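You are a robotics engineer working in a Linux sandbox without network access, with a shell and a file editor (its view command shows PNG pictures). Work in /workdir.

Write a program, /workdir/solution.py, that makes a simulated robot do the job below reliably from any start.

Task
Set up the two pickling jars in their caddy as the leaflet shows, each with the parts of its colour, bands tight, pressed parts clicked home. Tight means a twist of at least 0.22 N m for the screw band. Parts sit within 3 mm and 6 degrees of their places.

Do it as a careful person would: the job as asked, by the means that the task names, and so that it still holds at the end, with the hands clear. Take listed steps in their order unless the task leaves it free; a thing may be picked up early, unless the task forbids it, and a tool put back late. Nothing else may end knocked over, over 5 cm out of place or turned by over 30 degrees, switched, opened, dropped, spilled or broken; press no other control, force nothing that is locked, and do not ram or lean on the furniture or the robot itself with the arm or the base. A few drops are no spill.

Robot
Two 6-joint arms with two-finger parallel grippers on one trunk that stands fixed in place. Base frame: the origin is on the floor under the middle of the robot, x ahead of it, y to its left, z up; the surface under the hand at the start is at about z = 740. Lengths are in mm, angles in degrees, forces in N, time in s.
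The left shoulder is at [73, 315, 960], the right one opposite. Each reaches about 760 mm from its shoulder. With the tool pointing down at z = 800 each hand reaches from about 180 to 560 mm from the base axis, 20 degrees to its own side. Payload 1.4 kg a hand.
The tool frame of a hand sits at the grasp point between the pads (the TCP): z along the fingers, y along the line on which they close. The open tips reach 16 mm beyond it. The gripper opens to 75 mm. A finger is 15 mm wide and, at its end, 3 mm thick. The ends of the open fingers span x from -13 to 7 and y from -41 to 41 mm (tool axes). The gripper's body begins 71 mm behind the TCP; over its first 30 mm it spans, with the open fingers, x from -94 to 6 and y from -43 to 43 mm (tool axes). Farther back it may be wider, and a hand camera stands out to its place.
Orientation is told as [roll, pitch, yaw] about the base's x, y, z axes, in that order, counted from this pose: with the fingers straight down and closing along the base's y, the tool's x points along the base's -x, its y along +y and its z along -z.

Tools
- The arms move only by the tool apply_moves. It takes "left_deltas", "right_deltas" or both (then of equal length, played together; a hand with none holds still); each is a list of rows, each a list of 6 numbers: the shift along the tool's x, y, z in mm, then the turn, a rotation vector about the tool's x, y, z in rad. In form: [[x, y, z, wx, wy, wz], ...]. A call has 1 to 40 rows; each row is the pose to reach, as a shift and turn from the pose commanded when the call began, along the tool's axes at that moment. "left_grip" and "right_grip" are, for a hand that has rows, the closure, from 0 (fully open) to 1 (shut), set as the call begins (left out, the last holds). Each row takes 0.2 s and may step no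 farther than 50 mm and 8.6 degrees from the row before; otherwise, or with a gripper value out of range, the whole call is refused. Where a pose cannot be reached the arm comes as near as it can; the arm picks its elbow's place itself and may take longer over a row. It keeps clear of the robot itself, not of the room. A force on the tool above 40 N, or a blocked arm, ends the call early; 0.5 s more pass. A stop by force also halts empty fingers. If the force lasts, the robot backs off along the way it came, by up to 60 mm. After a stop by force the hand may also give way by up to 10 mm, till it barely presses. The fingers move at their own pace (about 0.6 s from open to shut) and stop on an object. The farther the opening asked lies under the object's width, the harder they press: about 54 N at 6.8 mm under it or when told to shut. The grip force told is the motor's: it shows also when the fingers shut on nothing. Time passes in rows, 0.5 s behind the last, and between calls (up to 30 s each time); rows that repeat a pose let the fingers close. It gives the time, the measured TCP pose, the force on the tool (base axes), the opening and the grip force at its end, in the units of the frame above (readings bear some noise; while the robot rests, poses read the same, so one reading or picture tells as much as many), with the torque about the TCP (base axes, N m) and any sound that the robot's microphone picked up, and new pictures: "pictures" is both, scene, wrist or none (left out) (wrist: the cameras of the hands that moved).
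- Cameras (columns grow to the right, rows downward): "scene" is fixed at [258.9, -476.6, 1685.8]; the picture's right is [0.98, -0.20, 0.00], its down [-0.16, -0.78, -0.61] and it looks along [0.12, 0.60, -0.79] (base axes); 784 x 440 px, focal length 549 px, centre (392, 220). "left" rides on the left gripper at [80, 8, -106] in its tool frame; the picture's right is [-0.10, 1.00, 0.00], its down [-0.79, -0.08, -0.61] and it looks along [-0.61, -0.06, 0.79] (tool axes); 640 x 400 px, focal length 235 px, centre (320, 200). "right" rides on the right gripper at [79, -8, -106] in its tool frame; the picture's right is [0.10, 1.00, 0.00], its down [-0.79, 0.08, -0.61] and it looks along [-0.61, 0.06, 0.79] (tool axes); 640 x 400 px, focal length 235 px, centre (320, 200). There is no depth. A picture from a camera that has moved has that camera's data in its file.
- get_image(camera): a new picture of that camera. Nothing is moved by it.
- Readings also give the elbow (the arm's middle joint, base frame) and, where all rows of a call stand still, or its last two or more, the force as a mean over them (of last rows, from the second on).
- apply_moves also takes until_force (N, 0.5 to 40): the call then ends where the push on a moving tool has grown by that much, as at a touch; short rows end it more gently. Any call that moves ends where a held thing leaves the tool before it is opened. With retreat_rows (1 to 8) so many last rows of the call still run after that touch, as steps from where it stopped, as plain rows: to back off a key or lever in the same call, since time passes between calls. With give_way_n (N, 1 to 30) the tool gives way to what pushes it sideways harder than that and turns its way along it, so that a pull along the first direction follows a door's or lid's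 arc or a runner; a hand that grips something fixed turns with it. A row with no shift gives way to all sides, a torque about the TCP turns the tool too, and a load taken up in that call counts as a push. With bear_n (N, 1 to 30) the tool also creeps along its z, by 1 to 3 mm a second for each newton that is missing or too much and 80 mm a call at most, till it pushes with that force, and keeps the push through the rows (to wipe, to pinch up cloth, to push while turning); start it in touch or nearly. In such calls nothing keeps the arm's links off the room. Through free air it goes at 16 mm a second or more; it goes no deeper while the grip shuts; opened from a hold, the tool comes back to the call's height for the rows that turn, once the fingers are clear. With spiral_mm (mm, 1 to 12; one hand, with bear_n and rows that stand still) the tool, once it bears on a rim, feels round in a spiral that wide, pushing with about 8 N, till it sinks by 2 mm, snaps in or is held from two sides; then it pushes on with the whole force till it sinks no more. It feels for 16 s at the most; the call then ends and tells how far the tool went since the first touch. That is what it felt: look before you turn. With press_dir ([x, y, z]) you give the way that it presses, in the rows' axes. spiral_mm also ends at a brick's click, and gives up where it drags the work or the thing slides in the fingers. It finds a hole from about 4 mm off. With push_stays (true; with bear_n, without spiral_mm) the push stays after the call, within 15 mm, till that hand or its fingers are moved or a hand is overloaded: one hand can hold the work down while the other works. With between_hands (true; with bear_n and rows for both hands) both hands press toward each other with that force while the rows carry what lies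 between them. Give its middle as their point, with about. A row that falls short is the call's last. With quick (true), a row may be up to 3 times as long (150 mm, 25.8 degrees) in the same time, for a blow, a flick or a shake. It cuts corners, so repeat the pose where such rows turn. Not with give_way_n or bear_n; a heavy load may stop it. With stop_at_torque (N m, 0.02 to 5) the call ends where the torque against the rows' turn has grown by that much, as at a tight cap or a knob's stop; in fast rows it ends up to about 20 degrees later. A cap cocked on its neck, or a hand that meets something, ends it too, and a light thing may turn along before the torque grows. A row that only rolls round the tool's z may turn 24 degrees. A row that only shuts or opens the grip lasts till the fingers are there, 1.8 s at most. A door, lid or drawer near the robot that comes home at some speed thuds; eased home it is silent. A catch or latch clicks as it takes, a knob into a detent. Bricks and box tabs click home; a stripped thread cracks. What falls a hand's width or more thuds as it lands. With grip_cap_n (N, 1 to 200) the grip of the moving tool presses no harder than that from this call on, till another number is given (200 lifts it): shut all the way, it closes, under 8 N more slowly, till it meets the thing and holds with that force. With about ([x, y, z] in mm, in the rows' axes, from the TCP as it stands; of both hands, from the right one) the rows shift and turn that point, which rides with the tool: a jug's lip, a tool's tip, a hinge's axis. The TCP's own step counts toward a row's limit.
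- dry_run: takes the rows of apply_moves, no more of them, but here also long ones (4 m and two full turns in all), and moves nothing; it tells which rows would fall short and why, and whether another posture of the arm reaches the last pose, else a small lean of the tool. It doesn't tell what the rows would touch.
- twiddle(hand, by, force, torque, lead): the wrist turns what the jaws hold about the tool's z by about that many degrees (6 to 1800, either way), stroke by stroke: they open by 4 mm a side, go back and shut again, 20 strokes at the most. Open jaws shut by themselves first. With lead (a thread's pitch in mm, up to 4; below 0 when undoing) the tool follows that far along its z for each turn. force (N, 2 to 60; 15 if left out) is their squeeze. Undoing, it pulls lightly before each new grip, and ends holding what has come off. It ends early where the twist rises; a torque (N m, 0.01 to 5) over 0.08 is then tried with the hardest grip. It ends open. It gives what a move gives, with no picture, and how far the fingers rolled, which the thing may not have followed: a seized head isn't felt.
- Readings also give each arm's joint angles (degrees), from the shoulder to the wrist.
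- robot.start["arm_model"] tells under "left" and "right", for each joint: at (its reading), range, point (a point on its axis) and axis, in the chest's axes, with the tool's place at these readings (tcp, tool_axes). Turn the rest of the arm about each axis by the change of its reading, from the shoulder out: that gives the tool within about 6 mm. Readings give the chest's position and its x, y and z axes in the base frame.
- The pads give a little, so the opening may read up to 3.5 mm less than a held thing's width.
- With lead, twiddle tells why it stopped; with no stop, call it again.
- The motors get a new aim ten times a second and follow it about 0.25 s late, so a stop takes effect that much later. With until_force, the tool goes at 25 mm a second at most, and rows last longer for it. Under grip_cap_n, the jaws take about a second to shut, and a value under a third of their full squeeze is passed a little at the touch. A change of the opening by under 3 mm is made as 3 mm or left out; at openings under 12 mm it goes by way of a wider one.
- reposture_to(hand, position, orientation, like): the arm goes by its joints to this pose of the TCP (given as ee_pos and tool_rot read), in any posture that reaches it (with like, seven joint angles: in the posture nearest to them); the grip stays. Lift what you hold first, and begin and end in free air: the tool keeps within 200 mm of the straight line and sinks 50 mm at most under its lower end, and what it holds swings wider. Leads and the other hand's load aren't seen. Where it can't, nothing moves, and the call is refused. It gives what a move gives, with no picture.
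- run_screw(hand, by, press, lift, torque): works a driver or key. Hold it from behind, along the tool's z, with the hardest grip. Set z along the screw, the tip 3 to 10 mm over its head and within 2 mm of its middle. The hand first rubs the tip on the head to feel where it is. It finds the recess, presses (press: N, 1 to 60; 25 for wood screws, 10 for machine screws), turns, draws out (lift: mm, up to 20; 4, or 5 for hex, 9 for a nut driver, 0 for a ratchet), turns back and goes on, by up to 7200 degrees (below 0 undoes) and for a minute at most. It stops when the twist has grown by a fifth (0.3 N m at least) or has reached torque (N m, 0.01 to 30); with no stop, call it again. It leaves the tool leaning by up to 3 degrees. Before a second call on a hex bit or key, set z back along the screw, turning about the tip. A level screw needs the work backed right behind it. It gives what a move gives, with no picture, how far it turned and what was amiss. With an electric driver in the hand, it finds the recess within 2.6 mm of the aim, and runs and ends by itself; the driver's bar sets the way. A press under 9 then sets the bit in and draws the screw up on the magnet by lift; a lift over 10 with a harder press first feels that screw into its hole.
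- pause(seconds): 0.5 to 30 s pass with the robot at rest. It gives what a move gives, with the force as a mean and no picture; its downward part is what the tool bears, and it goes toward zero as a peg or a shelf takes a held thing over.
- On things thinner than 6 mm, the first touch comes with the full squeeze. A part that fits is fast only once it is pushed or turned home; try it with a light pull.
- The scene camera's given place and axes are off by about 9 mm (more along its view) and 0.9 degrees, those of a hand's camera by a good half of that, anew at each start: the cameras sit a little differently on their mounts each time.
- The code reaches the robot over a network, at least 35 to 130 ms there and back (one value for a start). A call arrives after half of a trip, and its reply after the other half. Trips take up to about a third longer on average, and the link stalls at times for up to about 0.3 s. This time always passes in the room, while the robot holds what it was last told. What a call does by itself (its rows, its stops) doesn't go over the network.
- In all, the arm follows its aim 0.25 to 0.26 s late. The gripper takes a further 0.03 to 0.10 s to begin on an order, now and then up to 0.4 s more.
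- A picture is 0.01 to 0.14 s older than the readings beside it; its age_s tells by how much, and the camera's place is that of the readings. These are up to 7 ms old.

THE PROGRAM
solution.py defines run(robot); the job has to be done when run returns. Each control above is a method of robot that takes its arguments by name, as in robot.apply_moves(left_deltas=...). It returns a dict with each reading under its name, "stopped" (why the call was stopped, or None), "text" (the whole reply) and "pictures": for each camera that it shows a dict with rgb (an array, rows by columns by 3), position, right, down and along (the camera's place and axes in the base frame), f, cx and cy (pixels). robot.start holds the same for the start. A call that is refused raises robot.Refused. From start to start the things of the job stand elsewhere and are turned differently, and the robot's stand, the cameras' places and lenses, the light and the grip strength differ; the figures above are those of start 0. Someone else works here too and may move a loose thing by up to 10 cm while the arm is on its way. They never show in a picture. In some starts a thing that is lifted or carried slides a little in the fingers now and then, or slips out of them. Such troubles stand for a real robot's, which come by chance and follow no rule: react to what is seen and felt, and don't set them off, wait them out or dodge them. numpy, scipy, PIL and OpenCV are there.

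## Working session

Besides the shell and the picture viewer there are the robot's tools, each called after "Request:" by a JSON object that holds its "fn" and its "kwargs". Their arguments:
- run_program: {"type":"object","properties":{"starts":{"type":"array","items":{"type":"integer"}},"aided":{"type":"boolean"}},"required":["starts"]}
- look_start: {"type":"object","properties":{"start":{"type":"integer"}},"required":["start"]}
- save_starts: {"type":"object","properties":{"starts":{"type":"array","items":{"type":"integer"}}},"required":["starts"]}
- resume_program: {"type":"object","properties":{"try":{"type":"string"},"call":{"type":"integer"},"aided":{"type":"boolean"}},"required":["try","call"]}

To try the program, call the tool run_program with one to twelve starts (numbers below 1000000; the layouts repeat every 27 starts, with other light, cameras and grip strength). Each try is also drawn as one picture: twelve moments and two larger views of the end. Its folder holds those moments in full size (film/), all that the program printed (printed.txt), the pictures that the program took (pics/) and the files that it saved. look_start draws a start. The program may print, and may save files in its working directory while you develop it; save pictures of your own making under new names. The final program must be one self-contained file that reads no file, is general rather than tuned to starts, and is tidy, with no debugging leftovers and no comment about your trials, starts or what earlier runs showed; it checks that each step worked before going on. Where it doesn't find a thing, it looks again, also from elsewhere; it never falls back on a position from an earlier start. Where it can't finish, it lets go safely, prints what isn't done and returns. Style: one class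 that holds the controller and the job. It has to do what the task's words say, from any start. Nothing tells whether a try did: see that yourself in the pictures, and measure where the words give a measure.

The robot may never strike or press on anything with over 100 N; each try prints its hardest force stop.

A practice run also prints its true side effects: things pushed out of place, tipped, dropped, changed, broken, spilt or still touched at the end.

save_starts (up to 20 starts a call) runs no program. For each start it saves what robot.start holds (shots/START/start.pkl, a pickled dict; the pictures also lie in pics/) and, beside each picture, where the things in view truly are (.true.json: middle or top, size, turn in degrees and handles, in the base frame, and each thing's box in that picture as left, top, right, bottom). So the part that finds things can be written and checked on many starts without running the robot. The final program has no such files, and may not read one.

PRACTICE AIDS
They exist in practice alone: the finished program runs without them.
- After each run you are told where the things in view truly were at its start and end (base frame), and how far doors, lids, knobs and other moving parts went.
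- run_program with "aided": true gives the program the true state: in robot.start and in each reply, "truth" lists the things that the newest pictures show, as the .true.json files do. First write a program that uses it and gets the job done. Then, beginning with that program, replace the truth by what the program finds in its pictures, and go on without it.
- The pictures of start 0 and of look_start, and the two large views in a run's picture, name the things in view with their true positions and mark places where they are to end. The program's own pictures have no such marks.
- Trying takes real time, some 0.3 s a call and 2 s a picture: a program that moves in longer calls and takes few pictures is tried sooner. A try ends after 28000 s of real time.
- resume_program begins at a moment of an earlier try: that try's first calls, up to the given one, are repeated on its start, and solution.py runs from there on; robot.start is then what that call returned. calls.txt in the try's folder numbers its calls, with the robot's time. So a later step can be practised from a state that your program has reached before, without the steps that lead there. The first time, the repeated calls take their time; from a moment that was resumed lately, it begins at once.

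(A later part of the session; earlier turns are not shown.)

Request:
{"fn": "run_program", "kwargs": {"starts": [79,80,81,82,83,84,85,86,87,88,89,90]}}

```text
start 79: the program ran to its end; ended at 1058 s after 664 calls; force stops 0; side effects: kraut purple band is still touched; picture: runs/039_start79/film.png
truly, at the start (base frame, mm): jar caddy middle [588.0, -54.0, 757.0], turned -95.0 degrees; cabbage jar middle [645.0, 143.0, 791.0], turned -94.0 degrees; pickle weight middle [540.0, 166.0, 754.0], turned 122.0 degrees; purple jar lid middle [429.0, -23.0, 749.0], turned -179.0 degrees; float bell middle [470.0, 117.0, 755.0], turned 136.0 degrees; carrot jar middle [660.0, -254.0, 791.0], turned -175.0 degrees; pickle weight middle [388.0, -412.0, 754.0], turned -150.0 degrees; orange jar lid middle [414.0, -253.0, 749.0], turned -170.0 degrees; float bell middle [548.0, -269.0, 755.0], turned 89.0 degrees; wooden tamper middle [414.0, -109.0, 803.0], turned -122.0 degrees; screw band middle [472.0, 346.0, 747.0], turned 150.0 degrees; purple grommet middle [412.0, 49.0, 748.0], turned 30.0 degrees; purple airlock middle [425.0, 215.0, 756.0], turned -82.0 degrees; purple dust cap middle [727.0, 236.0, 747.0], turned -126.0 degrees; screw band middle [762.0, -394.0, 747.0], turned -127.0 degrees; orange grommet middle [543.0, -399.0, 748.0], turned 10.0 degrees
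truly, at the end (base frame, mm): 
purple band: a pose is out of reach
purple band: there is no room to turn it
purple band: there is no room to turn it
purple band: it isn't seen where it was
purple band: its seat isn't where it was
purple band: it doesn't go in
purple band: stopped in row 31 (right hand): the arm was blocked; the commanded pose is now the measured one
purple band: stopped in row 19 (right hand): the arm was blocked; the commanded pose is now the measured one
purple band: stopped in row 11 (right hand): the arm was blocked (hand on something outside); the commanded pose is now the measured one
purple band: it can't be taken on with this grasp
purple band: it can't be taken on with this grasp
purple band: it can't be taken on with this grasp
purple band: it can't be taken on with this grasp
purple band: it can't be taken on with this grasp
purple band: it can't be taken on with this grasp
purple band: it can't be taken on with this grasp
purple band: there is no place to put it down
Not done: purple band, orange band, purple grommet, orange grommet, purple airlock, orange airlock, purple bell, orange bell, purple cap, orange cap, tamper

start 80: the program ran to its end; ended at 1646 s after 1118 calls; force stops 0; side effects: none; picture: runs/039_start80/film.png
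truly, at the start (base frame, mm): jar caddy middle [556.0, -194.0, 757.0], turned -91.0 degrees; cabbage jar middle [421.0, -151.0, 791.0], turned -100.0 degrees; pickle weight middle [392.0, -451.0, 754.0], turned -136.0 degrees; purple jar lid middle [389.0, 22.0, 749.0], turned -31.0 degrees; float bell middle [710.0, -96.0, 755.0], turned -54.0 degrees; carrot jar middle [356.0, -560.0, 791.0], turned 173.0 degrees; pickle weight middle [384.0, -69.0, 754.0], turned -69.0 degrees; orange jar lid middle [650.0, -674.0, 749.0], turned -144.0 degrees; float bell middle [712.0, -203.0, 755.0], turned 99.0 degrees; wooden tamper middle [450.0, -305.0, 803.0], turned -81.0 degrees; screw band middle [591.0, -6.0, 747.0], turned -92.0 degrees; purple grommet middle [580.0, 253.0, 748.0], turned 143.0 degrees; purple airlock middle [475.0, 123.0, 756.0], turned -145.0 degrees; purple dust cap middle [481.0, 228.0, 747.0], turned -58.0 degrees; screw band middle [503.0, -469.0, 747.0], turned -152.0 degrees; orange grommet middle [549.0, -367.0, 748.0], turned -121.0 degrees
truly, at the end (base frame, mm): jar caddy middle [556.0, -195.0, 757.0], turned -91.0 degrees; cabbage jar middle [557.0, -126.0, 801.0], turned -93.0 degrees; pickle weight middle [552.0, -261.0, 837.0], turned -106.0 degrees; purple jar lid middle [557.0, -127.0, 856.0], turned -61.0 degrees; float bell middle [554.0, -129.0, 901.0], turned -109.0 degrees; carrot jar middle [554.0, -262.0, 801.0], turned -92.0 degrees; pickle weight middle [559.0, -126.0, 837.0], turned -86.0 degrees; orange jar lid middle [553.0, -262.0, 856.0], turned -115.0 degrees; float bell middle [555.0, -264.0, 901.0], turned 44.0 degrees; wooden tamper middle [555.0, -196.0, 802.0], turned -82.0 degrees; screw band middle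 [558.0, -127.0, 849.0], turned 154.0 degrees; purple grommet middle [557.0, -127.0, 866.0], turned 110.0 degrees; purple airlock middle [557.0, -127.0, 890.0], turned 129.0 degrees; purple dust cap middle [557.0, -127.0, 916.0], turned -91.0 degrees; screw band middle [554.0, -262.0, 849.0], turned 126.0 degrees; orange grommet middle [553.0, -262.0, 866.0], turned -114.0 degrees
purple jar: it isn't seen where it was
orange airlock: stopped in row 5 (left hand): the arm was blocked; the commanded pose is now the measured one
orange airlock: stopped in row 5 (left hand): the arm was blocked; the commanded pose is now the measured one
tamper: it doesn't go in
Both jars are set up.

start 81: the program ran to its end; ended at 1304 s after 800 calls; force stops 0; side effects: none; picture: runs/039_start81/film.png
truly, at the start (base frame, mm): jar caddy middle [471.0, 171.0, 757.0], turned -91.0 degrees; cabbage jar middle [686.0, 474.0, 791.0], turned -69.0 degrees; pickle weight middle [525.0, 356.0, 754.0], turned -32.0 degrees; purple jar lid middle [357.0, 602.0, 749.0], turned 151.0 degrees; float bell middle [546.0, 430.0, 755.0], turned -39.0 degrees; carrot jar middle [558.0, -9.0, 791.0], turned 159.0 degrees; pickle weight middle [303.0, -118.0, 754.0], turned 119.0 degrees; orange jar lid middle [443.0, -283.0, 749.0], turned -164.0 degrees; float bell middle [315.0, 64.0, 755.0], turned -138.0 degrees; wooden tamper middle [274.0, 202.0, 803.0], turned -104.0 degrees; screw band middle [314.0, 306.0, 747.0], turned -11.0 degrees; purple grommet middle [594.0, 525.0, 748.0], turned 140.0 degrees; purple airlock middle [579.0, 216.0, 756.0], turned -100.0 degrees; purple dust cap middle [304.0, 416.0, 747.0], turned -21.0 degrees; screw band middle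 [443.0, -15.0, 747.0], turned 176.0 degrees; orange grommet middle [345.0, 233.0, 748.0], turned 28.0 degrees
truly, at the end (base frame, mm): jar caddy middle [471.0, 171.0, 757.0], turned -91.0 degrees; cabbage jar middle [471.0, 240.0, 801.0], turned -93.0 degrees; pickle weight middle [472.0, 239.0, 837.0], turned -50.0 degrees; purple jar lid middle [472.0, 240.0, 856.0], turned 102.0 degrees; float bell middle [471.0, 240.0, 901.0], turned -57.0 degrees; carrot jar middle [470.0, 103.0, 801.0], turned -93.0 degrees; pickle weight middle [470.0, 104.0, 837.0], turned 145.0 degrees; orange jar lid middle [470.0, 104.0, 856.0], turned -123.0 degrees; float bell middle [469.0, 103.0, 901.0], turned -113.0 degrees; wooden tamper middle [470.0, 172.0, 802.0], turned -45.0 degrees; screw band middle [471.0, 239.0, 849.0], turned -63.0 degrees; purple grommet middle [472.0, 240.0, 866.0], turned 110.0 degrees; purple airlock middle [472.0, 240.0, 890.0], turned -112.0 degrees; purple dust cap middle [472.0, 240.0, 916.0], turned -70.0 degrees; screw band middle [470.0, 103.0, 849.0], turned 122.0 degrees; orange grommet middle [470.0, 104.0, 866.0], turned 24.0 degrees
Both jars are set up.

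start 82: the program ran to its end; ended at 1736 s after 1057 calls; force stops 0; side effects: none; picture: runs/039_start82/film.png
truly, at the start (base frame, mm): jar caddy middle [489.0, -55.0, 757.0], turned -91.0 degrees; cabbage jar middle [516.0, 129.0, 791.0], turned -62.0 degrees; pickle weight middle [460.0, 234.0, 754.0], turned -146.0 degrees; purple jar lid middle [489.0, 443.0, 749.0], turned 54.0 degrees; float bell middle [475.0, 293.0, 755.0], turned 176.0 degrees; carrot jar middle [610.0, 31.0, 791.0], turned -142.0 degrees; pickle weight middle [577.0, -259.0, 754.0], turned 134.0 degrees; orange jar lid middle [338.0, -234.0, 749.0], turned -21.0 degrees; float bell middle [459.0, -345.0, 755.0], turned -65.0 degrees; wooden tamper middle [332.0, -117.0, 803.0], turned -62.0 degrees; screw band middle [302.0, 265.0, 747.0], turned 84.0 degrees; purple grommet middle [358.0, 141.0, 748.0], turned 173.0 degrees; purple airlock middle [676.0, 209.0, 756.0], turned -32.0 degrees; purple dust cap middle [462.0, 352.0, 747.0], turned -103.0 degrees; screw band middle [345.0, -34.0, 747.0], turned 78.0 degrees; orange grommet middle [638.0, -360.0, 748.0], turned 116.0 degrees
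truly, at the end (base frame, mm): jar caddy middle [489.0, -55.0, 757.0], turned -91.0 degrees; cabbage jar middle [490.0, 13.0, 801.0], turned -92.0 degrees; pickle weight middle [490.0, 13.0, 837.0], turned -179.0 degrees; purple jar lid middle [490.0, 13.0, 856.0], turned -9.0 degrees; float bell middle [490.0, 14.0, 901.0], turned 145.0 degrees; carrot jar middle [487.0, -123.0, 801.0], turned -93.0 degrees; pickle weight middle [486.0, -123.0, 837.0], turned 164.0 degrees; orange jar lid middle [486.0, -123.0, 856.0], turned -24.0 degrees; float bell middle [487.0, -123.0, 901.0], turned -38.0 degrees; wooden tamper middle [488.0, -54.0, 802.0], turned -94.0 degrees; screw band middle [490.0, 13.0, 849.0], turned -87.0 degrees; purple grommet middle [490.0, 13.0, 866.0], turned -69.0 degrees; purple airlock middle [490.0, 13.0, 890.0], turned -154.0 degrees; purple dust cap middle [490.0, 13.0, 916.0], turned -149.0 degrees; screw band middle [487.0, -123.0, 849.0], turned -34.0 degrees; orange grommet middle [486.0, -123.0, 866.0], turned 140.0 degrees
purple grommet: stopped in row 5 (right hand): the held thing left the tool; the commanded pose is now the measured one
purple grommet: stopped in row 9 (left hand): the arm was blocked; the commanded pose is now the measured one
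purple grommet: it doesn't go in
Both jars are set up.

start 83: the program ran to its end; ended at 1470 s after 934 calls; force stops 0; side effects: none; picture: runs/039_start83/film.png
truly, at the start (base frame, mm): jar caddy middle [463.0, 207.0, 757.0], turned -99.0 degrees; cabbage jar middle [421.0, 447.0, 791.0], turned -80.0 degrees; pickle weight middle [362.0, 2.0, 754.0], turned -130.0 degrees; purple jar lid middle [412.0, 571.0, 749.0], turned -94.0 degrees; float bell middle [351.0, 300.0, 755.0], turned -178.0 degrees; carrot jar middle [415.0, -209.0, 791.0], turned -11.0 degrees; pickle weight middle [484.0, -35.0, 754.0], turned 10.0 degrees; orange jar lid middle [283.0, -63.0, 749.0], turned 29.0 degrees; float bell middle [319.0, -166.0, 755.0], turned -76.0 degrees; wooden tamper middle [277.0, 221.0, 803.0], turned -127.0 degrees; screw band middle [291.0, 461.0, 747.0], turned -133.0 degrees; purple grommet middle [292.0, 587.0, 748.0], turned -18.0 degrees; purple airlock middle [516.0, 410.0, 756.0], turned 39.0 degrees; purple dust cap middle [645.0, 543.0, 747.0], turned -110.0 degrees; screw band middle [371.0, -98.0, 747.0], turned 5.0 degrees; orange grommet middle [545.0, -22.0, 748.0], turned 89.0 degrees
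truly, at the end (base frame, mm): jar caddy middle [463.0, 207.0, 757.0], turned -99.0 degrees; cabbage jar middle [473.0, 274.0, 801.0], turned -100.0 degrees; pickle weight middle [472.0, 275.0, 837.0], turned -95.0 degrees; purple jar lid middle [473.0, 275.0, 856.0], turned -136.0 degrees; float bell middle [473.0, 275.0, 901.0], turned 125.0 degrees; carrot jar middle [452.0, 140.0, 801.0], turned -101.0 degrees; pickle weight middle [452.0, 139.0, 837.0], turned 29.0 degrees; orange jar lid middle [452.0, 140.0, 856.0], turned 62.0 degrees; float bell middle [451.0, 140.0, 901.0], turned -48.0 degrees; wooden tamper middle [462.0, 207.0, 802.0], turned -60.0 degrees; screw band middle [473.0, 274.0, 849.0], turned 92.0 degrees; purple grommet middle [473.0, 275.0, 866.0], turned -76.0 degrees; purple airlock middle [473.0, 275.0, 890.0], turned -112.0 degrees; purple dust cap middle [473.0, 275.0, 916.0], turned -150.0 degrees; screw band middle [452.0, 140.0, 849.0], turned -71.0 degrees; orange grommet middle [452.0, 140.0, 866.0], turned 86.0 degrees
purple bell: things stand otherwise than planned
purple bell: things stand otherwise than planned
Both jars are set up.

start 84: the program ran to its end; ended at 1500 s after 919 calls; force stops 0; side effects: none; picture: runs/039_start84/film.png
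truly, at the start (base frame, mm): jar caddy middle [555.0, -200.0, 757.0], turned -90.0 degrees; cabbage jar middle [496.0, 116.0, 791.0], turned 149.0 degrees; pickle weight middle [557.0, 5.0, 754.0], turned 159.0 degrees; purple jar lid middle [488.0, 230.0, 749.0], turned -119.0 degrees; float bell middle [432.0, -79.0, 755.0], turned -91.0 degrees; carrot jar middle [620.0, -420.0, 791.0], turned -74.0 degrees; pickle weight middle [398.0, -507.0, 754.0], turned -116.0 degrees; orange jar lid middle [413.0, -356.0, 749.0], turned -177.0 degrees; float bell middle [643.0, -203.0, 755.0], turned -13.0 degrees; wooden tamper middle [389.0, -171.0, 803.0], turned -106.0 degrees; screw band middle [591.0, 196.0, 747.0], turned 9.0 degrees; purple grommet middle [696.0, -164.0, 748.0], turned 91.0 degrees; purple airlock middle [571.0, 300.0, 756.0], turned 170.0 degrees; purple dust cap middle [738.0, 175.0, 747.0], turned -50.0 degrees; screw band middle [504.0, -618.0, 747.0], turned 43.0 degrees; orange grommet middle [389.0, -270.0, 748.0], turned -15.0 degrees
truly, at the end (base frame, mm): jar caddy middle [555.0, -200.0, 757.0], turned -90.0 degrees; cabbage jar middle [555.0, -132.0, 801.0], turned -92.0 degrees; pickle weight middle [554.0, -133.0, 837.0], turned 143.0 degrees; purple jar lid middle [554.0, -132.0, 856.0], turned -154.0 degrees; float bell middle [555.0, -132.0, 901.0], turned -107.0 degrees; carrot jar middle [555.0, -268.0, 801.0], turned -92.0 degrees; pickle weight middle [555.0, -269.0, 837.0], turned -87.0 degrees; orange jar lid middle [554.0, -268.0, 856.0], turned -177.0 degrees; float bell middle [554.0, -268.0, 901.0], turned 3.0 degrees; wooden tamper middle [555.0, -200.0, 802.0], turned -135.0 degrees; screw band middle [555.0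, -132.0, 849.0], turned -148.0 degrees; purple grommet middle [554.0, -132.0, 865.0], turned 65.0 degrees; purple airlock middle [554.0, -132.0, 890.0], turned 152.0 degrees; purple dust cap middle [554.0, -132.0, 916.0], turned -96.0 degrees; screw band middle [555.0, -268.0, 849.0], turned -7.0 degrees; orange grommet middle [554.0, -268.0, 866.0], turned -9.0 degrees
Both jars are set up.

start 85: the program ran to its end; ended at 1337 s after 784 calls; force stops 0; side effects: none; picture: runs/039_start85/film.png
truly, at the start (base frame, mm): jar caddy middle [453.0, 7.0, 757.0], turned -83.0 degrees; cabbage jar middle [355.0, 259.0, 791.0], turned 149.0 degrees; pickle weight middle [321.0, -4.0, 754.0], turned 94.0 degrees; purple jar lid middle [553.0, 196.0, 749.0], turned -24.0 degrees; float bell middle [299.0, 186.0, 755.0], turned -77.0 degrees; carrot jar middle [376.0, -298.0, 791.0], turned -129.0 degrees; pickle weight middle [266.0, -205.0, 754.0], turned 3.0 degrees; orange jar lid middle [326.0, 116.0, 749.0], turned 11.0 degrees; float bell middle [577.0, -394.0, 755.0], turned -55.0 degrees; wooden tamper middle [312.0, -113.0, 803.0], turned -87.0 degrees; screw band middle [406.0, 391.0, 747.0], turned -64.0 degrees; purple grommet middle [351.0, 49.0, 748.0], turned -143.0 degrees; purple airlock middle [491.0, 396.0, 756.0], turned -114.0 degrees; purple dust cap middle [259.0, 262.0, 747.0], turned 136.0 degrees; screw band middle [271.0, -400.0, 747.0], turned -84.0 degrees; orange grommet middle [357.0, -174.0, 748.0], turned -166.0 degrees
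truly, at the end (base frame, mm): jar caddy middle [453.0, 7.0, 757.0], turned -82.0 degrees; cabbage jar middle [443.0, 74.0, 801.0], turned -84.0 degrees; purple jar lid middle [443.0, 75.0, 856.0], turned -46.0 degrees; float bell middle [443.0, 75.0, 901.0], turned -40.0 degrees; carrot jar middle [462.0, -61.0, 801.0], turned -85.0 degrees; pickle weight middle [463.0, -61.0, 837.0], turned 39.0 degrees; orange jar lid middle [462.0, -61.0, 856.0], turned -15.0 degrees; float bell middle [462.0, -61.0, 901.0], turned -18.0 degrees; wooden tamper middle [453.0, 7.0, 802.0], turned -124.0 degrees; screw band middle [443.0, 74.0, 849.0], turned 149.0 degrees; purple airlock middle [443.0, 75.0, 890.0], turned -177.0 degrees; purple dust cap middle [443.0, 75.0, 916.0], turned 38.0 degrees; screw band middle [462.0, -61.0, 849.0], turned -97.0 degrees; orange grommet middle [462.0, -61.0, 866.0], turned -164.0 degrees; orange airlock middle [462.0, -61.0, 890.0], turned -130.0 degrees; orange dust cap middle [462.0, -61.0, 916.0], turned -170.0 degrees
Both jars are set up.

start 86: the program ran to its end; ended at 1501 s after 872 calls; force stops 0; side effects: none; picture: runs/039_start86/film.png
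truly, at the start (base frame, mm): jar caddy middle [444.0, -77.0, 757.0], turned -95.0 degrees; cabbage jar middle [558.0, 114.0, 791.0], turned 3.0 degrees; pickle weight middle [296.0, 192.0, 754.0], turned 143.0 degrees; purple jar lid middle [414.0, 118.0, 749.0], turned 88.0 degrees; float bell middle [258.0, 339.0, 755.0], turned -44.0 degrees; carrot jar middle [311.0, -285.0, 791.0], turned -4.0 degrees; pickle weight middle [554.0, 30.0, 754.0], turned -107.0 degrees; orange jar lid middle [639.0, -397.0, 749.0], turned 123.0 degrees; float bell middle [388.0, -430.0, 755.0], turned -29.0 degrees; wooden tamper middle [290.0, -123.0, 803.0], turned -82.0 degrees; screw band middle [660.0, 235.0, 747.0], turned 97.0 degrees; purple grommet middle [256.0, 266.0, 748.0], turned -81.0 degrees; purple airlock middle [424.0, 231.0, 756.0], turned 75.0 degrees; purple dust cap middle [343.0, 285.0, 747.0], turned -61.0 degrees; screw band middle [443.0, -280.0, 747.0], turned -93.0 degrees; orange grommet middle [443.0, -347.0, 748.0], turned -46.0 degrees
truly, at the end (base frame, mm): jar caddy middle [444.0, -77.0, 757.0], turned -95.0 degrees; cabbage jar middle [450.0, -10.0, 801.0], turned -96.0 degrees; pickle weight middle [450.0, -11.0, 837.0], turned 123.0 degrees; purple jar lid middle [449.0, -9.0, 856.0], turned 58.0 degrees; float bell middle [448.0, -9.0, 901.0], turned -170.0 degrees; carrot jar middle [438.0, -145.0, 801.0], turned -96.0 degrees; pickle weight middle [438.0, -146.0, 837.0], turned -112.0 degrees; orange jar lid middle [438.0, -146.0, 856.0], turned 162.0 degrees; float bell middle [438.0, -145.0, 901.0], turned 6.0 degrees; wooden tamper middle [443.0, -78.0, 802.0], turned -147.0 degrees; screw band middle [450.0, -10.0, 849.0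], turned -32.0 degrees; purple grommet middle [449.0, -9.0, 866.0], turned 166.0 degrees; purple airlock middle [449.0, -9.0, 890.0], turned 141.0 degrees; purple dust cap middle [449.0, -9.0, 916.0], turned -97.0 degrees; screw band middle [438.0, -145.0, 849.0], turned 67.0 degrees; orange grommet middle [438.0, -146.0, 866.0], turned -22.0 degrees
orange jar: stopped in row 5 (right hand): the held thing left the tool; the commanded pose is now the measured one
Both jars are set up.

start 87: the program ran to its end; ended at 1415 s after 898 calls; force stops 0; side effects: none; picture: runs/039_start87/film.png
truly, at the start (base frame, mm): jar caddy middle [552.0, -206.0, 757.0], turned 118.0 degrees; cabbage jar middle [608.0, 4.0, 791.0], turned 102.0 degrees; pickle weight middle [446.0, -27.0, 754.0], turned -85.0 degrees; purple jar lid middle [371.0, 17.0, 749.0], turned 172.0 degrees; float bell middle [329.0, 98.0, 755.0], turned -151.0 degrees; carrot jar middle [468.0, -406.0, 791.0], turned 73.0 degrees; pickle weight middle [371.0, -126.0, 754.0], turned 157.0 degrees; orange jar lid middle [375.0, -502.0, 749.0], turned 160.0 degrees; float bell middle [290.0, -360.0, 755.0], turned 150.0 degrees; wooden tamper middle [355.0, -199.0, 803.0], turned -90.0 degrees; screw band middle [650.0, 99.0, 747.0], turned -8.0 degrees; purple grommet middle [362.0, 195.0, 748.0], turned 53.0 degrees; purple airlock middle [456.0, 115.0, 756.0], turned 161.0 degrees; purple dust cap middle [526.0, 206.0, 747.0], turned 111.0 degrees; screw band middle [360.0, -333.0, 747.0], turned -169.0 degrees; orange grommet middle [344.0, -408.0, 748.0], turned 100.0 degrees
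truly, at the end (base frame, mm): jar caddy middle [552.0, -206.0, 757.0], turned 118.0 degrees; cabbage jar middle [583.0, -266.0, 801.0], turned 118.0 degrees; pickle weight middle [520.0, -146.0, 837.0], turned -104.0 degrees; purple jar lid middle [583.0, -266.0, 856.0], turned 123.0 degrees; float bell middle [518.0, -145.0, 901.0], turned 41.0 degrees; carrot jar middle [520.0, -146.0, 801.0], turned 116.0 degrees; pickle weight middle [583.0, -267.0, 837.0], turned 95.0 degrees; orange jar lid middle [519.0, -146.0, 856.0], turned -159.0 degrees; float bell middle [582.0, -265.0, 901.0], turned -137.0 degrees; wooden tamper middle [551.0, -206.0, 802.0], turned -77.0 degrees; screw band middle [520.0, -146.0, 849.0], turned -144.0 degrees; purple grommet middle [583.0, -266.0, 866.0], turned -15.0 degrees; purple airlock middle [583.0, -266.0, 890.0], turned -149.0 degrees; purple dust cap middle [583.0, -266.0, 916.0], turned 48.0 degrees; screw band middle [583.0, -266.0, 849.0], turned 108.0 degrees; orange grommet middle [519.0, -146.0, 865.0], turned 139.0 degrees
purple airlock: stopped in row 11 (right hand): the arm was blocked; the commanded pose is now the measured one
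orange bell: stopped in row 15 (right hand): the held thing left the tool; the commanded pose is now the measured one
Both jars are set up.

start 88: the program ran to its end; ended at 1284 s after 776 calls; force stops 0; side effects: none; picture: runs/039_start88/film.png
truly, at the start (base frame, mm): jar caddy middle [435.0, -173.0, 757.0], turned 92.0 degrees; cabbage jar middle [572.0, 184.0, 791.0], turned -51.0 degrees; pickle weight middle [582.0, -59.0, 754.0], turned -40.0 degrees; purple jar lid middle [673.0, 79.0, 749.0], turned -39.0 degrees; float bell middle [315.0, 113.0, 755.0], turned -176.0 degrees; carrot jar middle [570.0, -408.0, 791.0], turned -179.0 degrees; pickle weight middle [386.0, 7.0, 754.0], turned -12.0 degrees; orange jar lid middle [419.0, -374.0, 749.0], turned -178.0 degrees; float bell middle [504.0, -368.0, 755.0], turned -173.0 degrees; wooden tamper middle [320.0, -331.0, 803.0], turned -67.0 degrees; screw band middle [271.0, -208.0, 747.0], turned -110.0 degrees; purple grommet middle [516.0, 28.0, 748.0], turned 13.0 degrees; purple airlock middle [573.0, -306.0, 756.0], turned -162.0 degrees; purple dust cap middle [315.0, -86.0, 747.0], turned -144.0 degrees; screw band middle [437.0, -590.0, 747.0], turned -130.0 degrees; orange grommet middle [260.0, -346.0, 748.0], turned 75.0 degrees
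truly, at the end (base frame, mm): jar caddy middle [435.0, -173.0, 757.0], turned 92.0 degrees; cabbage jar middle [438.0, -240.0, 801.0], turned 91.0 degrees; pickle weight middle [437.0, -241.0, 837.0], turned -84.0 degrees; purple jar lid middle [438.0, -240.0, 856.0], turned -99.0 degrees; float bell middle [433.0, -104.0, 901.0], turned 154.0 degrees; carrot jar middle [433.0, -105.0, 801.0], turned 90.0 degrees; pickle weight middle [434.0, -104.0, 837.0], turned -27.0 degrees; orange jar lid middle [432.0, -104.0, 856.0], turned -148.0 degrees; float bell middle [439.0, -240.0, 901.0], turned -144.0 degrees; wooden tamper middle [435.0, -174.0, 802.0], turned -35.0 degrees; screw band middle [433.0, -105.0, 849.0], turned 157.0 degrees; purple grommet middle [438.0, -240.0, 866.0], turned 13.0 degrees; purple airlock middle [438.0, -240.0, 890.0], turned -156.0 degrees; purple dust cap middle [438.0, -240.0, 916.0], turned -175.0 degrees; screw band middle [438.0, -240.0, 849.0], turned -163.0 degrees; orange grommet middle [432.0, -104.0, 866.0], turned -141.0 degrees
Both jars are set up.

start 89: the program ran to its end; ended at 1303 s after 778 calls; force stops 0; side effects: none; picture: runs/039_start89/film.png
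truly, at the start (base frame, mm): jar caddy middle [497.0, 253.0, 757.0], turned -89.0 degrees; cabbage jar middle [399.0, 551.0, 791.0], turned -13.0 degrees; pickle weight middle [327.0, 55.0, 754.0], turned -13.0 degrees; purple jar lid middle [395.0, 294.0, 749.0], turned -99.0 degrees; float bell middle [422.0, 432.0, 755.0], turned -59.0 degrees; carrot jar middle [624.0, 220.0, 791.0], turned -15.0 degrees; pickle weight middle [399.0, -37.0, 754.0], turned -51.0 degrees; orange jar lid middle [345.0, -144.0, 749.0], turned 103.0 degrees; float bell middle [631.0, 105.0, 755.0], turned 127.0 degrees; wooden tamper middle [336.0, 209.0, 803.0], turned -67.0 degrees; screw band middle [673.0, 569.0, 747.0], turned -65.0 degrees; purple grommet middle [378.0, 444.0, 748.0], turned -72.0 degrees; purple airlock middle [509.0, 438.0, 756.0], turned 77.0 degrees; purple dust cap middle [362.0, 646.0, 747.0], turned 134.0 degrees; screw band middle [451.0, 46.0, 747.0], turned -144.0 degrees; orange airlock middle [501.0, -194.0, 756.0], turned 130.0 degrees
truly, at the end (base frame, mm): jar caddy middle [497.0, 253.0, 757.0], turned -89.0 degrees; cabbage jar middle [495.0, 320.0, 801.0], turned -89.0 degrees; pickle weight middle [495.0, 320.0, 837.0], turned 33.0 degrees; purple jar lid middle [494.0, 320.0, 856.0], turned -113.0 degrees; float bell middle [495.0, 323.0, 901.0], turned -78.0 degrees; carrot jar middle [498.0, 185.0, 801.0], turned -91.0 degrees; pickle weight middle [499.0, 184.0, 837.0], turned -22.0 degrees; orange jar lid middle [497.0, 185.0, 856.0], turned 144.0 degrees; float bell middle [496.0, 185.0, 901.0], turned 112.0 degrees; wooden tamper middle [496.0, 253.0, 802.0], turned -36.0 degrees; screw band middle [495.0, 320.0, 849.0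], turned 165.0 degrees; purple grommet middle [494.0, 320.0, 866.0], turned -59.0 degrees; purple airlock middle [494.0, 320.0, 890.0], turned 171.0 degrees; purple dust cap middle [494.0, 320.0, 916.0], turned 104.0 degrees; screw band middle [498.0, 185.0, 849.0], turned 136.0 degrees; orange grommet middle [497.0, 185.0, 866.0], turned -38.0 degrees
purple band: there is no room to turn it
purple airlock: no clear path
Both jars are set up.

start 90: the program ran to its end; ended at 1507 s after 960 calls; force stops 0; side effects: none; picture: runs/039_start90/film.png
truly, at the start (base frame, mm): jar caddy middle [448.0, -148.0, 757.0], turned -95.0 degrees; cabbage jar middle [281.0, 238.0, 791.0], turned 115.0 degrees; pickle weight middle [637.0, 107.0, 754.0], turned 143.0 degrees; purple jar lid middle [509.0, 53.0, 749.0], turned -136.0 degrees; float bell middle [603.0, -26.0, 755.0], turned -93.0 degrees; carrot jar middle [531.0, -344.0, 791.0], turned -109.0 degrees; pickle weight middle [350.0, -484.0, 754.0], turned 133.0 degrees; orange jar lid middle [584.0, -480.0, 749.0], turned 66.0 degrees; float bell middle [424.0, -504.0, 755.0], turned -56.0 degrees; wooden tamper middle [299.0, -268.0, 803.0], turned -119.0 degrees; screw band middle [385.0, 151.0, 747.0], turned -133.0 degrees; purple grommet middle [376.0, 29.0, 748.0], turned 11.0 degrees; purple airlock middle [566.0, -207.0, 756.0], turned 23.0 degrees; purple dust cap middle [305.0, -100.0, 747.0], turned 25.0 degrees; screw band middle [317.0, -619.0, 747.0], turned 140.0 degrees; orange grommet middle [598.0, -335.0, 748.0], turned 112.0 degrees
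truly, at the end (base frame, mm): jar caddy middle [448.0, -148.0, 757.0], turned -95.0 degrees; cabbage jar middle [454.0, -80.0, 801.0], turned -97.0 degrees; pickle weight middle [455.0, -81.0, 837.0], turned 122.0 degrees; purple jar lid middle [454.0, -81.0, 856.0], turned -143.0 degrees; float bell middle [453.0, -81.0, 901.0], turned -130.0 degrees; carrot jar middle [442.0, -216.0, 801.0], turned -95.0 degrees; pickle weight middle [441.0, -215.0, 837.0], turned 173.0 degrees; orange jar lid middle [441.0, -216.0, 856.0], turned 74.0 degrees; float bell middle [441.0, -216.0, 901.0], turned -17.0 degrees; wooden tamper middle [448.0, -148.0, 802.0], turned 177.0 degrees; screw band middle [454.0, -80.0, 849.0], turned 111.0 degrees; purple grommet middle [454.0, -81.0, 866.0], turned 16.0 degrees; purple airlock middle [454.0, -81.0, 890.0], turned -132.0 degrees; purple dust cap middle [454.0, -81.0, 916.0], turned 5.0 degrees; screw band middle [442.0, -216.0, 849.0], turned 85.0 degrees; orange grommet middle [441.0, -216.0, 865.0], turned 129.0 degrees
purple airlock: stopped in row 7 (left hand): the held thing left the tool; the commanded pose is now the measured one
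orange cap: it doesn't go in
Both jars are set up.
```

```bash
cd /workdir; awk '/== p.band/{f=1} f' runs/039_start79/log.txt | grep -v "glide" | sed -n 1,110p | cut -c1-185
```

```text
== p.band at call 301 t 501.2 real 36576
 plan p.band left cost 17.1 [488. 347. 759.] yaw 15 lean -40 -> seat [609.  17. 861.] yaw -19 lean -40 (2.4s)
   look 305: p.band(260,0.96,0.78)
  settle [305-305] 3 10  F [-0.6  0.2  0.6] Mz -0.04 w 74.1
   look 307: p.band(255,0.94,0.77)
  settle [307-310] 1.0 0.9 6  F [-0.9 -0.5  0.1] Mz 0.02 w 74.1
  close_on [307-312]  F [-0.5 -0.2 -0.1] Mz 0.01 w 55.4
   look 314: p.band(235,0.86,0.80)
 plan p.band left cost 14.2 held -> seat [609.  17. 860.] yaw -19 lean -40 (1.3s)
   look 316: p.lid(147,0.88,0.77) p.band(235,0.97,0.43) off [-0.9 -2.3 30.3] tilt 5.6
  settle [316-317] 2 4 off [ 0.   0.  18.4] tilt 0.5 F [ 1.3 -1.3 -0.1] Mz 0.02 w 55.1
  settle [317-321] 0.7 1.5 off [-0.3 -0.2 17.6] tilt 0.1 F [-2.9  1.9 -0.8] Mz 0.03 w 55.1
   look 322: p.jar(222,0.62,0.71) p.lid(103,0.56,0.64) p.band(235,0.77,0.41) off [ 0.1 -0.2 17.9] tilt 0.2
  settle [322-326] 0.7 1.5 off [-0.7 -1.4 13.8] tilt 0.3 F [-0.6  1.7 -0.4] Mz 0.03 w 55.1
   look 327: p.jar(237,0.61,0.77) p.lid(80,0.24,0.93) p.band(238,0.80,0.84) off [-0.2 -1.2 13.3] tilt 0.3
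  settle [327-331] 0.7 1.5 off [-1.  -1.6 11.9] tilt 0.9 F [-3.4  0.4 -1. ] Mz 0.02 w 55.1
   look 332: p.jar(241,0.52,0.76) p.lid(86,0.30,0.86) p.band(238,0.80,0.87) off [-0.9 -1.1 12.1] tilt 0.8
  settle [332-336] 0.7 1.5 off [-0.4 -0.8 14.1] tilt 0.3 F [ 3.4 -1.6  0.2] Mz -0.02 w 55.1
   look 337: p.jar(240,0.59,0.73) p.lid(79,0.30,0.90) p.band(238,0.81,0.83) off [-1.1 -0.6 13.5] tilt 0.3
  bear [338-340] 3 off [-1.4 -3.4  6.3] tilt 0.7 F [ 2.1 -0.8  0.2] Mz 0.02 w 55.1
  bear [340-342] 4 off [-1.4 -3.4  6. ] tilt 0.7 F [ 1.5 -1.4  1.9] Mz 0.02 w 55.1
  insert [314-342] off [-1.4 -3.4  6. ] tilt 0.7 F [ 1.5 -1.4  1.9] Mz 0.02 w 55.1
   look 350: p.jar(269,0.39,0.74) p.lid(83,0.17,0.72) p.band(217,0.83,0.84)
  settle [350-353] 1.0 0.9 6  F [-0.6  0.  -1.2] Mz 0.01 w 75.1
  close_on [350-355] off [-0.  -0.5  5.5] tilt 0.5 F [ 1.3 -1.  -0.2] Mz -0.01 w 56.1
   look 363: p.jar(260,0.61,0.74) p.lid(75,0.05,0.78) p.band(205,0.88,0.92)
  settle [363-369] 1.0 0.9 6  F [0.4 0.1 0. ] Mz -0.01 w 74.8
  close_on [363-371] off [ 0.6 -0.5  4.3] tilt 0.5 F [ 0.2 -0.8  0.5] Mz 0.0 w 56.1
   look 379: p.jar!(260,0.05,0.27) o.jar!(104,0.06,0.34) p.lid!(40,0.01,0.37) o.lid!(80,0.00,0.12) p.band(187,0.76,0.43) .caddy!(277,0.63,0.24)
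  recover [379-381]  F [-1.2  0.8  0.6] Mz -0.03 w 74.8
== p.band at call 381 t 644.4 real 36848
 plan p.band right cost 31.4 [611.  13. 860.] yaw 24 lean -44 -> seat [611.  13. 860.] yaw 24 lean -45 (0.1s)
   look 387: p.lid(83,0.98,0.66) p.band(209,0.85,0.79)
  settle [387-388] 3 10  F [2.2 1.5 0.5] Mz 0.02 w 68.0
   look 390: p.jar(219,0.72,0.55) p.lid(74,0.58,0.75) p.band(197,0.91,0.75)
  settle [390-393] 1.0 0.9 6  F [-0.6 -0.1 -0.3] Mz 0.0 w 68.0
  close_on [390-395] off [ 1.4 -0.7  3. ] tilt 0.8 F [-0.5 -0.5  1. ] Mz 0.01 w 56.1
MISHAP [400] p.band: there is no room to turn it ['g', 'tighten']
  recover [400-402]  F [ 1.3  1.5 -0.1] Mz 0.01 w 75.1
== p.band at call 402 t 686.8 real 36904
 plan p.band left cost 31.3 [610.  18. 862.] yaw -37 lean -40 -> seat [610.  18. 861.] yaw -37 lean -40 (0.0s)
   look 407: p.lid(90,0.73,0.73) p.band(216,0.89,0.85)
  settle [407-408] 3 10  F [-2.5  1.1 -0.6] Mz 0.02 w 67.7
   look 410: p.jar(220,0.68,0.73) p.lid(93,0.42,0.76) p.band(208,0.85,0.86)
  settle [410-412] 1.0 0.9 6  F [-3.1  1.1 -0.2] Mz -0.01 w 67.7
  close_on [410-414] off [-0.4 -0.5  2.6] tilt 0.5 F [-0.9  0.6  0.7] Mz -0.04 w 56.4
   look 422: p.jar(289,0.58,0.81) p.lid(89,0.05,0.80) p.band(201,0.75,0.90)
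  settle [422-428] 1.0 0.9 6  F [-3.7  2.4 -0.7] Mz 0.0 w 75.1
  close_on [422-430] off [ 1.1 -0.1  1.9] tilt 0.4 F [-1.   0.9  0.4] Mz -0.02 w 56.4
MISHAP [435] p.band: there is no room to turn it ['g', 'tighten']
  recover [435-437]  F [-1.3  0.1 -0.4] Mz 0.0 w 75.1
== p.band at call 437 t 752.9 real 37031
 plan p.band left cost 29.7 [608.  17. 847.] yaw -22 lean -50 -> seat [608.  17. 860.] yaw -22 lean -50 (1.8s)
   look 440: p.jar(189,0.69,0.52) p.lid!(216,0.18,0.48) p.band!(167,0.25,0.33)
MISHAP [440] p.band: it isn't seen where it was ['pick', 'sight']
  recover [440-441]  F [0. 0. 0.] Mz 0.0 w 68.0
== p.band at call 441 t 765.7 real 37046
  inspect [615.  14. 837.]
   look 443:
 plan p.band right cost 30.1 [608.  12. 848.] yaw 23 lean -50 -> seat [608.  11. 860.] yaw 23 lean -50 (1.9s)
   look 447: p.jar(204,0.83,0.59) p.lid(198,0.25,0.45) p.band!(167,0.67,0.31)
  settle [447-447] 3 10  F [1. 0. 1.] Mz 0.04 w 68.0
   look 449: p.jar(226,0.63,0.60) p.lid(60,0.22,0.63) p.band(196,0.86,0.72)
  settle [449-455] 1.0 0.9 6  F [-1.  -0.6  0.5] Mz 0.02 w 68.0
  close_on [449-457] off [ 0.6 -1.2  1.2] tilt 0.7 F [-0.5 -0.1  0.5] Mz -0.01 w 56.8
   look 459: p.jar(220,0.60,0.44) p.lid(56,0.47,0.77) p.band(189,0.86,0.43) off [ 3.8 -5.1  3.2] tilt 2.5
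 plan p.band right cost 17.4 held -> seat [608.  11. 858.] yaw 24 lean -50 (0.0s)
   look 465: p.jar!(215,0.32,0.24) p.lid!(181,0.03,0.27) p.band(219,0.71,0.30) .caddy!(98,0.57,0.34) off [ 1.2 -6.9 29.8] tilt 2.7
MISHAP [465] p.band: its seat isn't where it was ['g', 'insert']
  recover [465-472] off [ 6.   6.8 28.6] tilt 5.7 F [ 1.4  1.1 -0.9] Mz -0.03 w 55.1
== p.band at call 472 t 817.6 real 37176
 plan p.band right cost 18.8 held -> seat [584.   9. 858.] yaw 34 lean -51 (0.9s)
   look 474: p.jar!(222,0.46,0.18) o.jar!(51,0.03,0.40) p.lid!(165,0.09,0.31) p.band!(215,0.67,0.24) off [10.2  3.4 27.1] tilt 2.2
  settle [474-478] 2 4 off [ 0.6  6.6 23.2] tilt 1.6 F [-2.3 -2.  -0.9] Mz 0.0 w 55.1
  settle [478-482] 0.7 1.5 off [ 1.5  6.3 22.5] tilt 2.0 F [0.  0.5 5.3] Mz -0.02 w 55.1
   look 483: p.jar!(211,0.36,0.23) p.lid(120,0.48,0.43) p.band(252,0.74,0.72) off [-0.7  7.3 25.9] tilt 2.4
  settle [483-487] 0.7 1.5 off [ 0.   7.2 24.8] tilt 2.3 F [-1.3 -1.2  4.9] Mz -0.06 w 55.1
   look 488: p.jar!(208,0.33,0.24) p.lid(121,0.51,0.44) p.band(253,0.72,0.69) off [-0.5  6.9 26.8] tilt 2.4
  settle [488-492] 0.7 1.5 off [-0.8  6.5 26.4] tilt 2.1 F [-4.4 -0.7  3.2] Mz -0.09 w 55.1
   look 493: p.jar!(209,0.35,0.23) p.lid(120,0.50,0.41) p.band(253,0.73,0.72) off [-1.3  6.4 27.3] tilt 2.0
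  settle [493-497] 0.7 1.5 off [-1.7  6.4 27. ] tilt 2.1 F [0.5 0.2 3.6] Mz 0.0 w 55.1
   look 498: p.jar!(213,0.50,0.31) p.lid!(104,0.06,0.44) p.band(253,0.72,0.70) off [ 0.3  3.1 27.8] tilt 2.0
  bear [499-501] 3 off [ 0.8  4.2 27.7] tilt 2.2 F [-1.6 -1.4 -0.1] Mz 0.0 w 55.1
  bear [501-503] 6 off [ 0.3  3.5 26.9] tilt 2.6 F [-2.  -0.9 -0.6] Mz -0.03 w 55.1
  settle [503-507] 2 4 off [ 0.4  4.7 26.5] tilt 1.3 F [1.2 1.8 4.2] Mz -0.03 w 55.1
  settle [507-511] 0.7 1.5 off [ 0.1  4.8 25.6] tilt 1.5 F [-1.   0.5  6.3] Mz -0.05 w 55.1
   look 512: p.jar!(212,0.34,0.23) p.lid(119,0.53,0.37) p.band(253,0.72,0.72) off [-1.3  6.3 26.8] tilt 1.8
  settle [512-516] 0.7 1.5 off [-0.3  6.3 26.4] tilt 1.9 F [-3.  -1.4  1. ] Mz 0.03 w 55.1
   look 517: p.jar!(210,0.35,0.28) p.lid(117,0.48,0.43) p.band(253,0.73,0.71) off [-1.4  7.3 25.6] tilt 2.0
  settle [517-521] 0.7 1.5 off [-2.3  6.6 25.1] tilt 2.1 F [-2.4 -1.7  2.5] Mz -0.01 w 55.1
   look 522: p.jar!(211,0.32,0.24) p.lid(118,0.53,0.37) p.band(253,0.72,0.73) off [-1.9  7.7 25.5] tilt 2.1
  settle [522-526] 0.7 1.5 off [-1.9  7.5 25.2] tilt 2.3 F [ 0.5 -0.3  4.9] Mz -0.03 w 55.1
   look 527: p.jar!(207,0.35,0.27) p.lid(116,0.51,0.42) p.band(253,0.72,0.72) off [-1.8  7.8 25.4] tilt 2.3
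  bear [528-530] 3 off [-1.3  8.  25.9] tilt 2.8 F [-0.4  0.5  1.3] Mz 0.02 w 55.1
  bear [530-532] 6 off [-0.6  7.6 25.3] tilt 3.3 F [2.  0.4 1.8] Mz 0.0 w 55.1
  settle [532-536] 2 4 off [-1.6  6.7 24.9] tilt 1.6 F [0.3 1.1 2.1] Mz -0.03 w 55.1
  settle [536-540] 0.7 1.5 off [-2.1  5.5 24.4] tilt 2.1 F [-0.7 -1.5  2.7] Mz -0.03 w 55.1
   look 541: p.jar!(209,0.38,0.22) p.lid!(116,0.42,0.36) p.band(253,0.72,0.73) off [-1.4  6.2 25.2] tilt 2.2
  settle [541-545] 0.7 1.5 off [-1.6  5.8 24.4] tilt 2.0 F [-1.2 -0.3  3. ] Mz -0.01 w 55.1
   look 546: p.jar!(207,0.33,0.25) p.lid(117,0.48,0.43) p.band(253,0.71,0.72) off [-2.1  8.8 24.8] tilt 2.4
  settle [546-550] 0.7 1.5 off [-2.6  8.  24.8] tilt 2.6 F [0.4 1.5 2.8] Mz -0.02 w 55.1
   look 551: p.jar!(206,0.35,0.23) p.lid(117,0.46,0.43) p.band(253,0.71,0.73) off [-2.3  8.6 24.8] tilt 2.4
  settle [551-555] 0.7 1.5 off [-2.1  8.3 24.1] tilt 2.6 F [-0.9 -0.7  4.6] Mz -0.03 w 55.1
   look 556: p.jar!(205,0.34,0.26) p.lid(117,0.47,0.38) p.band(253,0.72,0.71) off [-2.2  8.7 24.5] tilt 2.7
  bear [557-559] 3 off [-1.5  8.9 25. ] tilt 3.4 F [-1.4 -1.3  1.3] Mz -0.06 w 55.1
  bear [559-561] 6 off [-1.5  9.1 25.1] tilt 3.5 F [2.5 1.  1.8] Mz 0.0 w 55.1
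  settle [561-565] 2 4 off [-1.7  6.1 24.1] tilt 1.6 F [-2.2 -1.9  3. ] Mz -0.03 w 55.1
  settle [565-569] 0.7 1.5 off [-0.9  5.8 24. ] tilt 1.8 F [-0.6  0.5  5. ] Mz 0.0 w 55.1
   look 570: p.jar!(203,0.36,0.21) p.lid(116,0.44,0.49) p.band(253,0.72,0.72) off [-1.1  6.8 24.7] tilt 1.9
  settle [570-574] 0.7 1.5 off [-1.4  6.3 24.4] tilt 2.0 F [0.4 0.3 5.7] Mz -0.03 w 55.1
```

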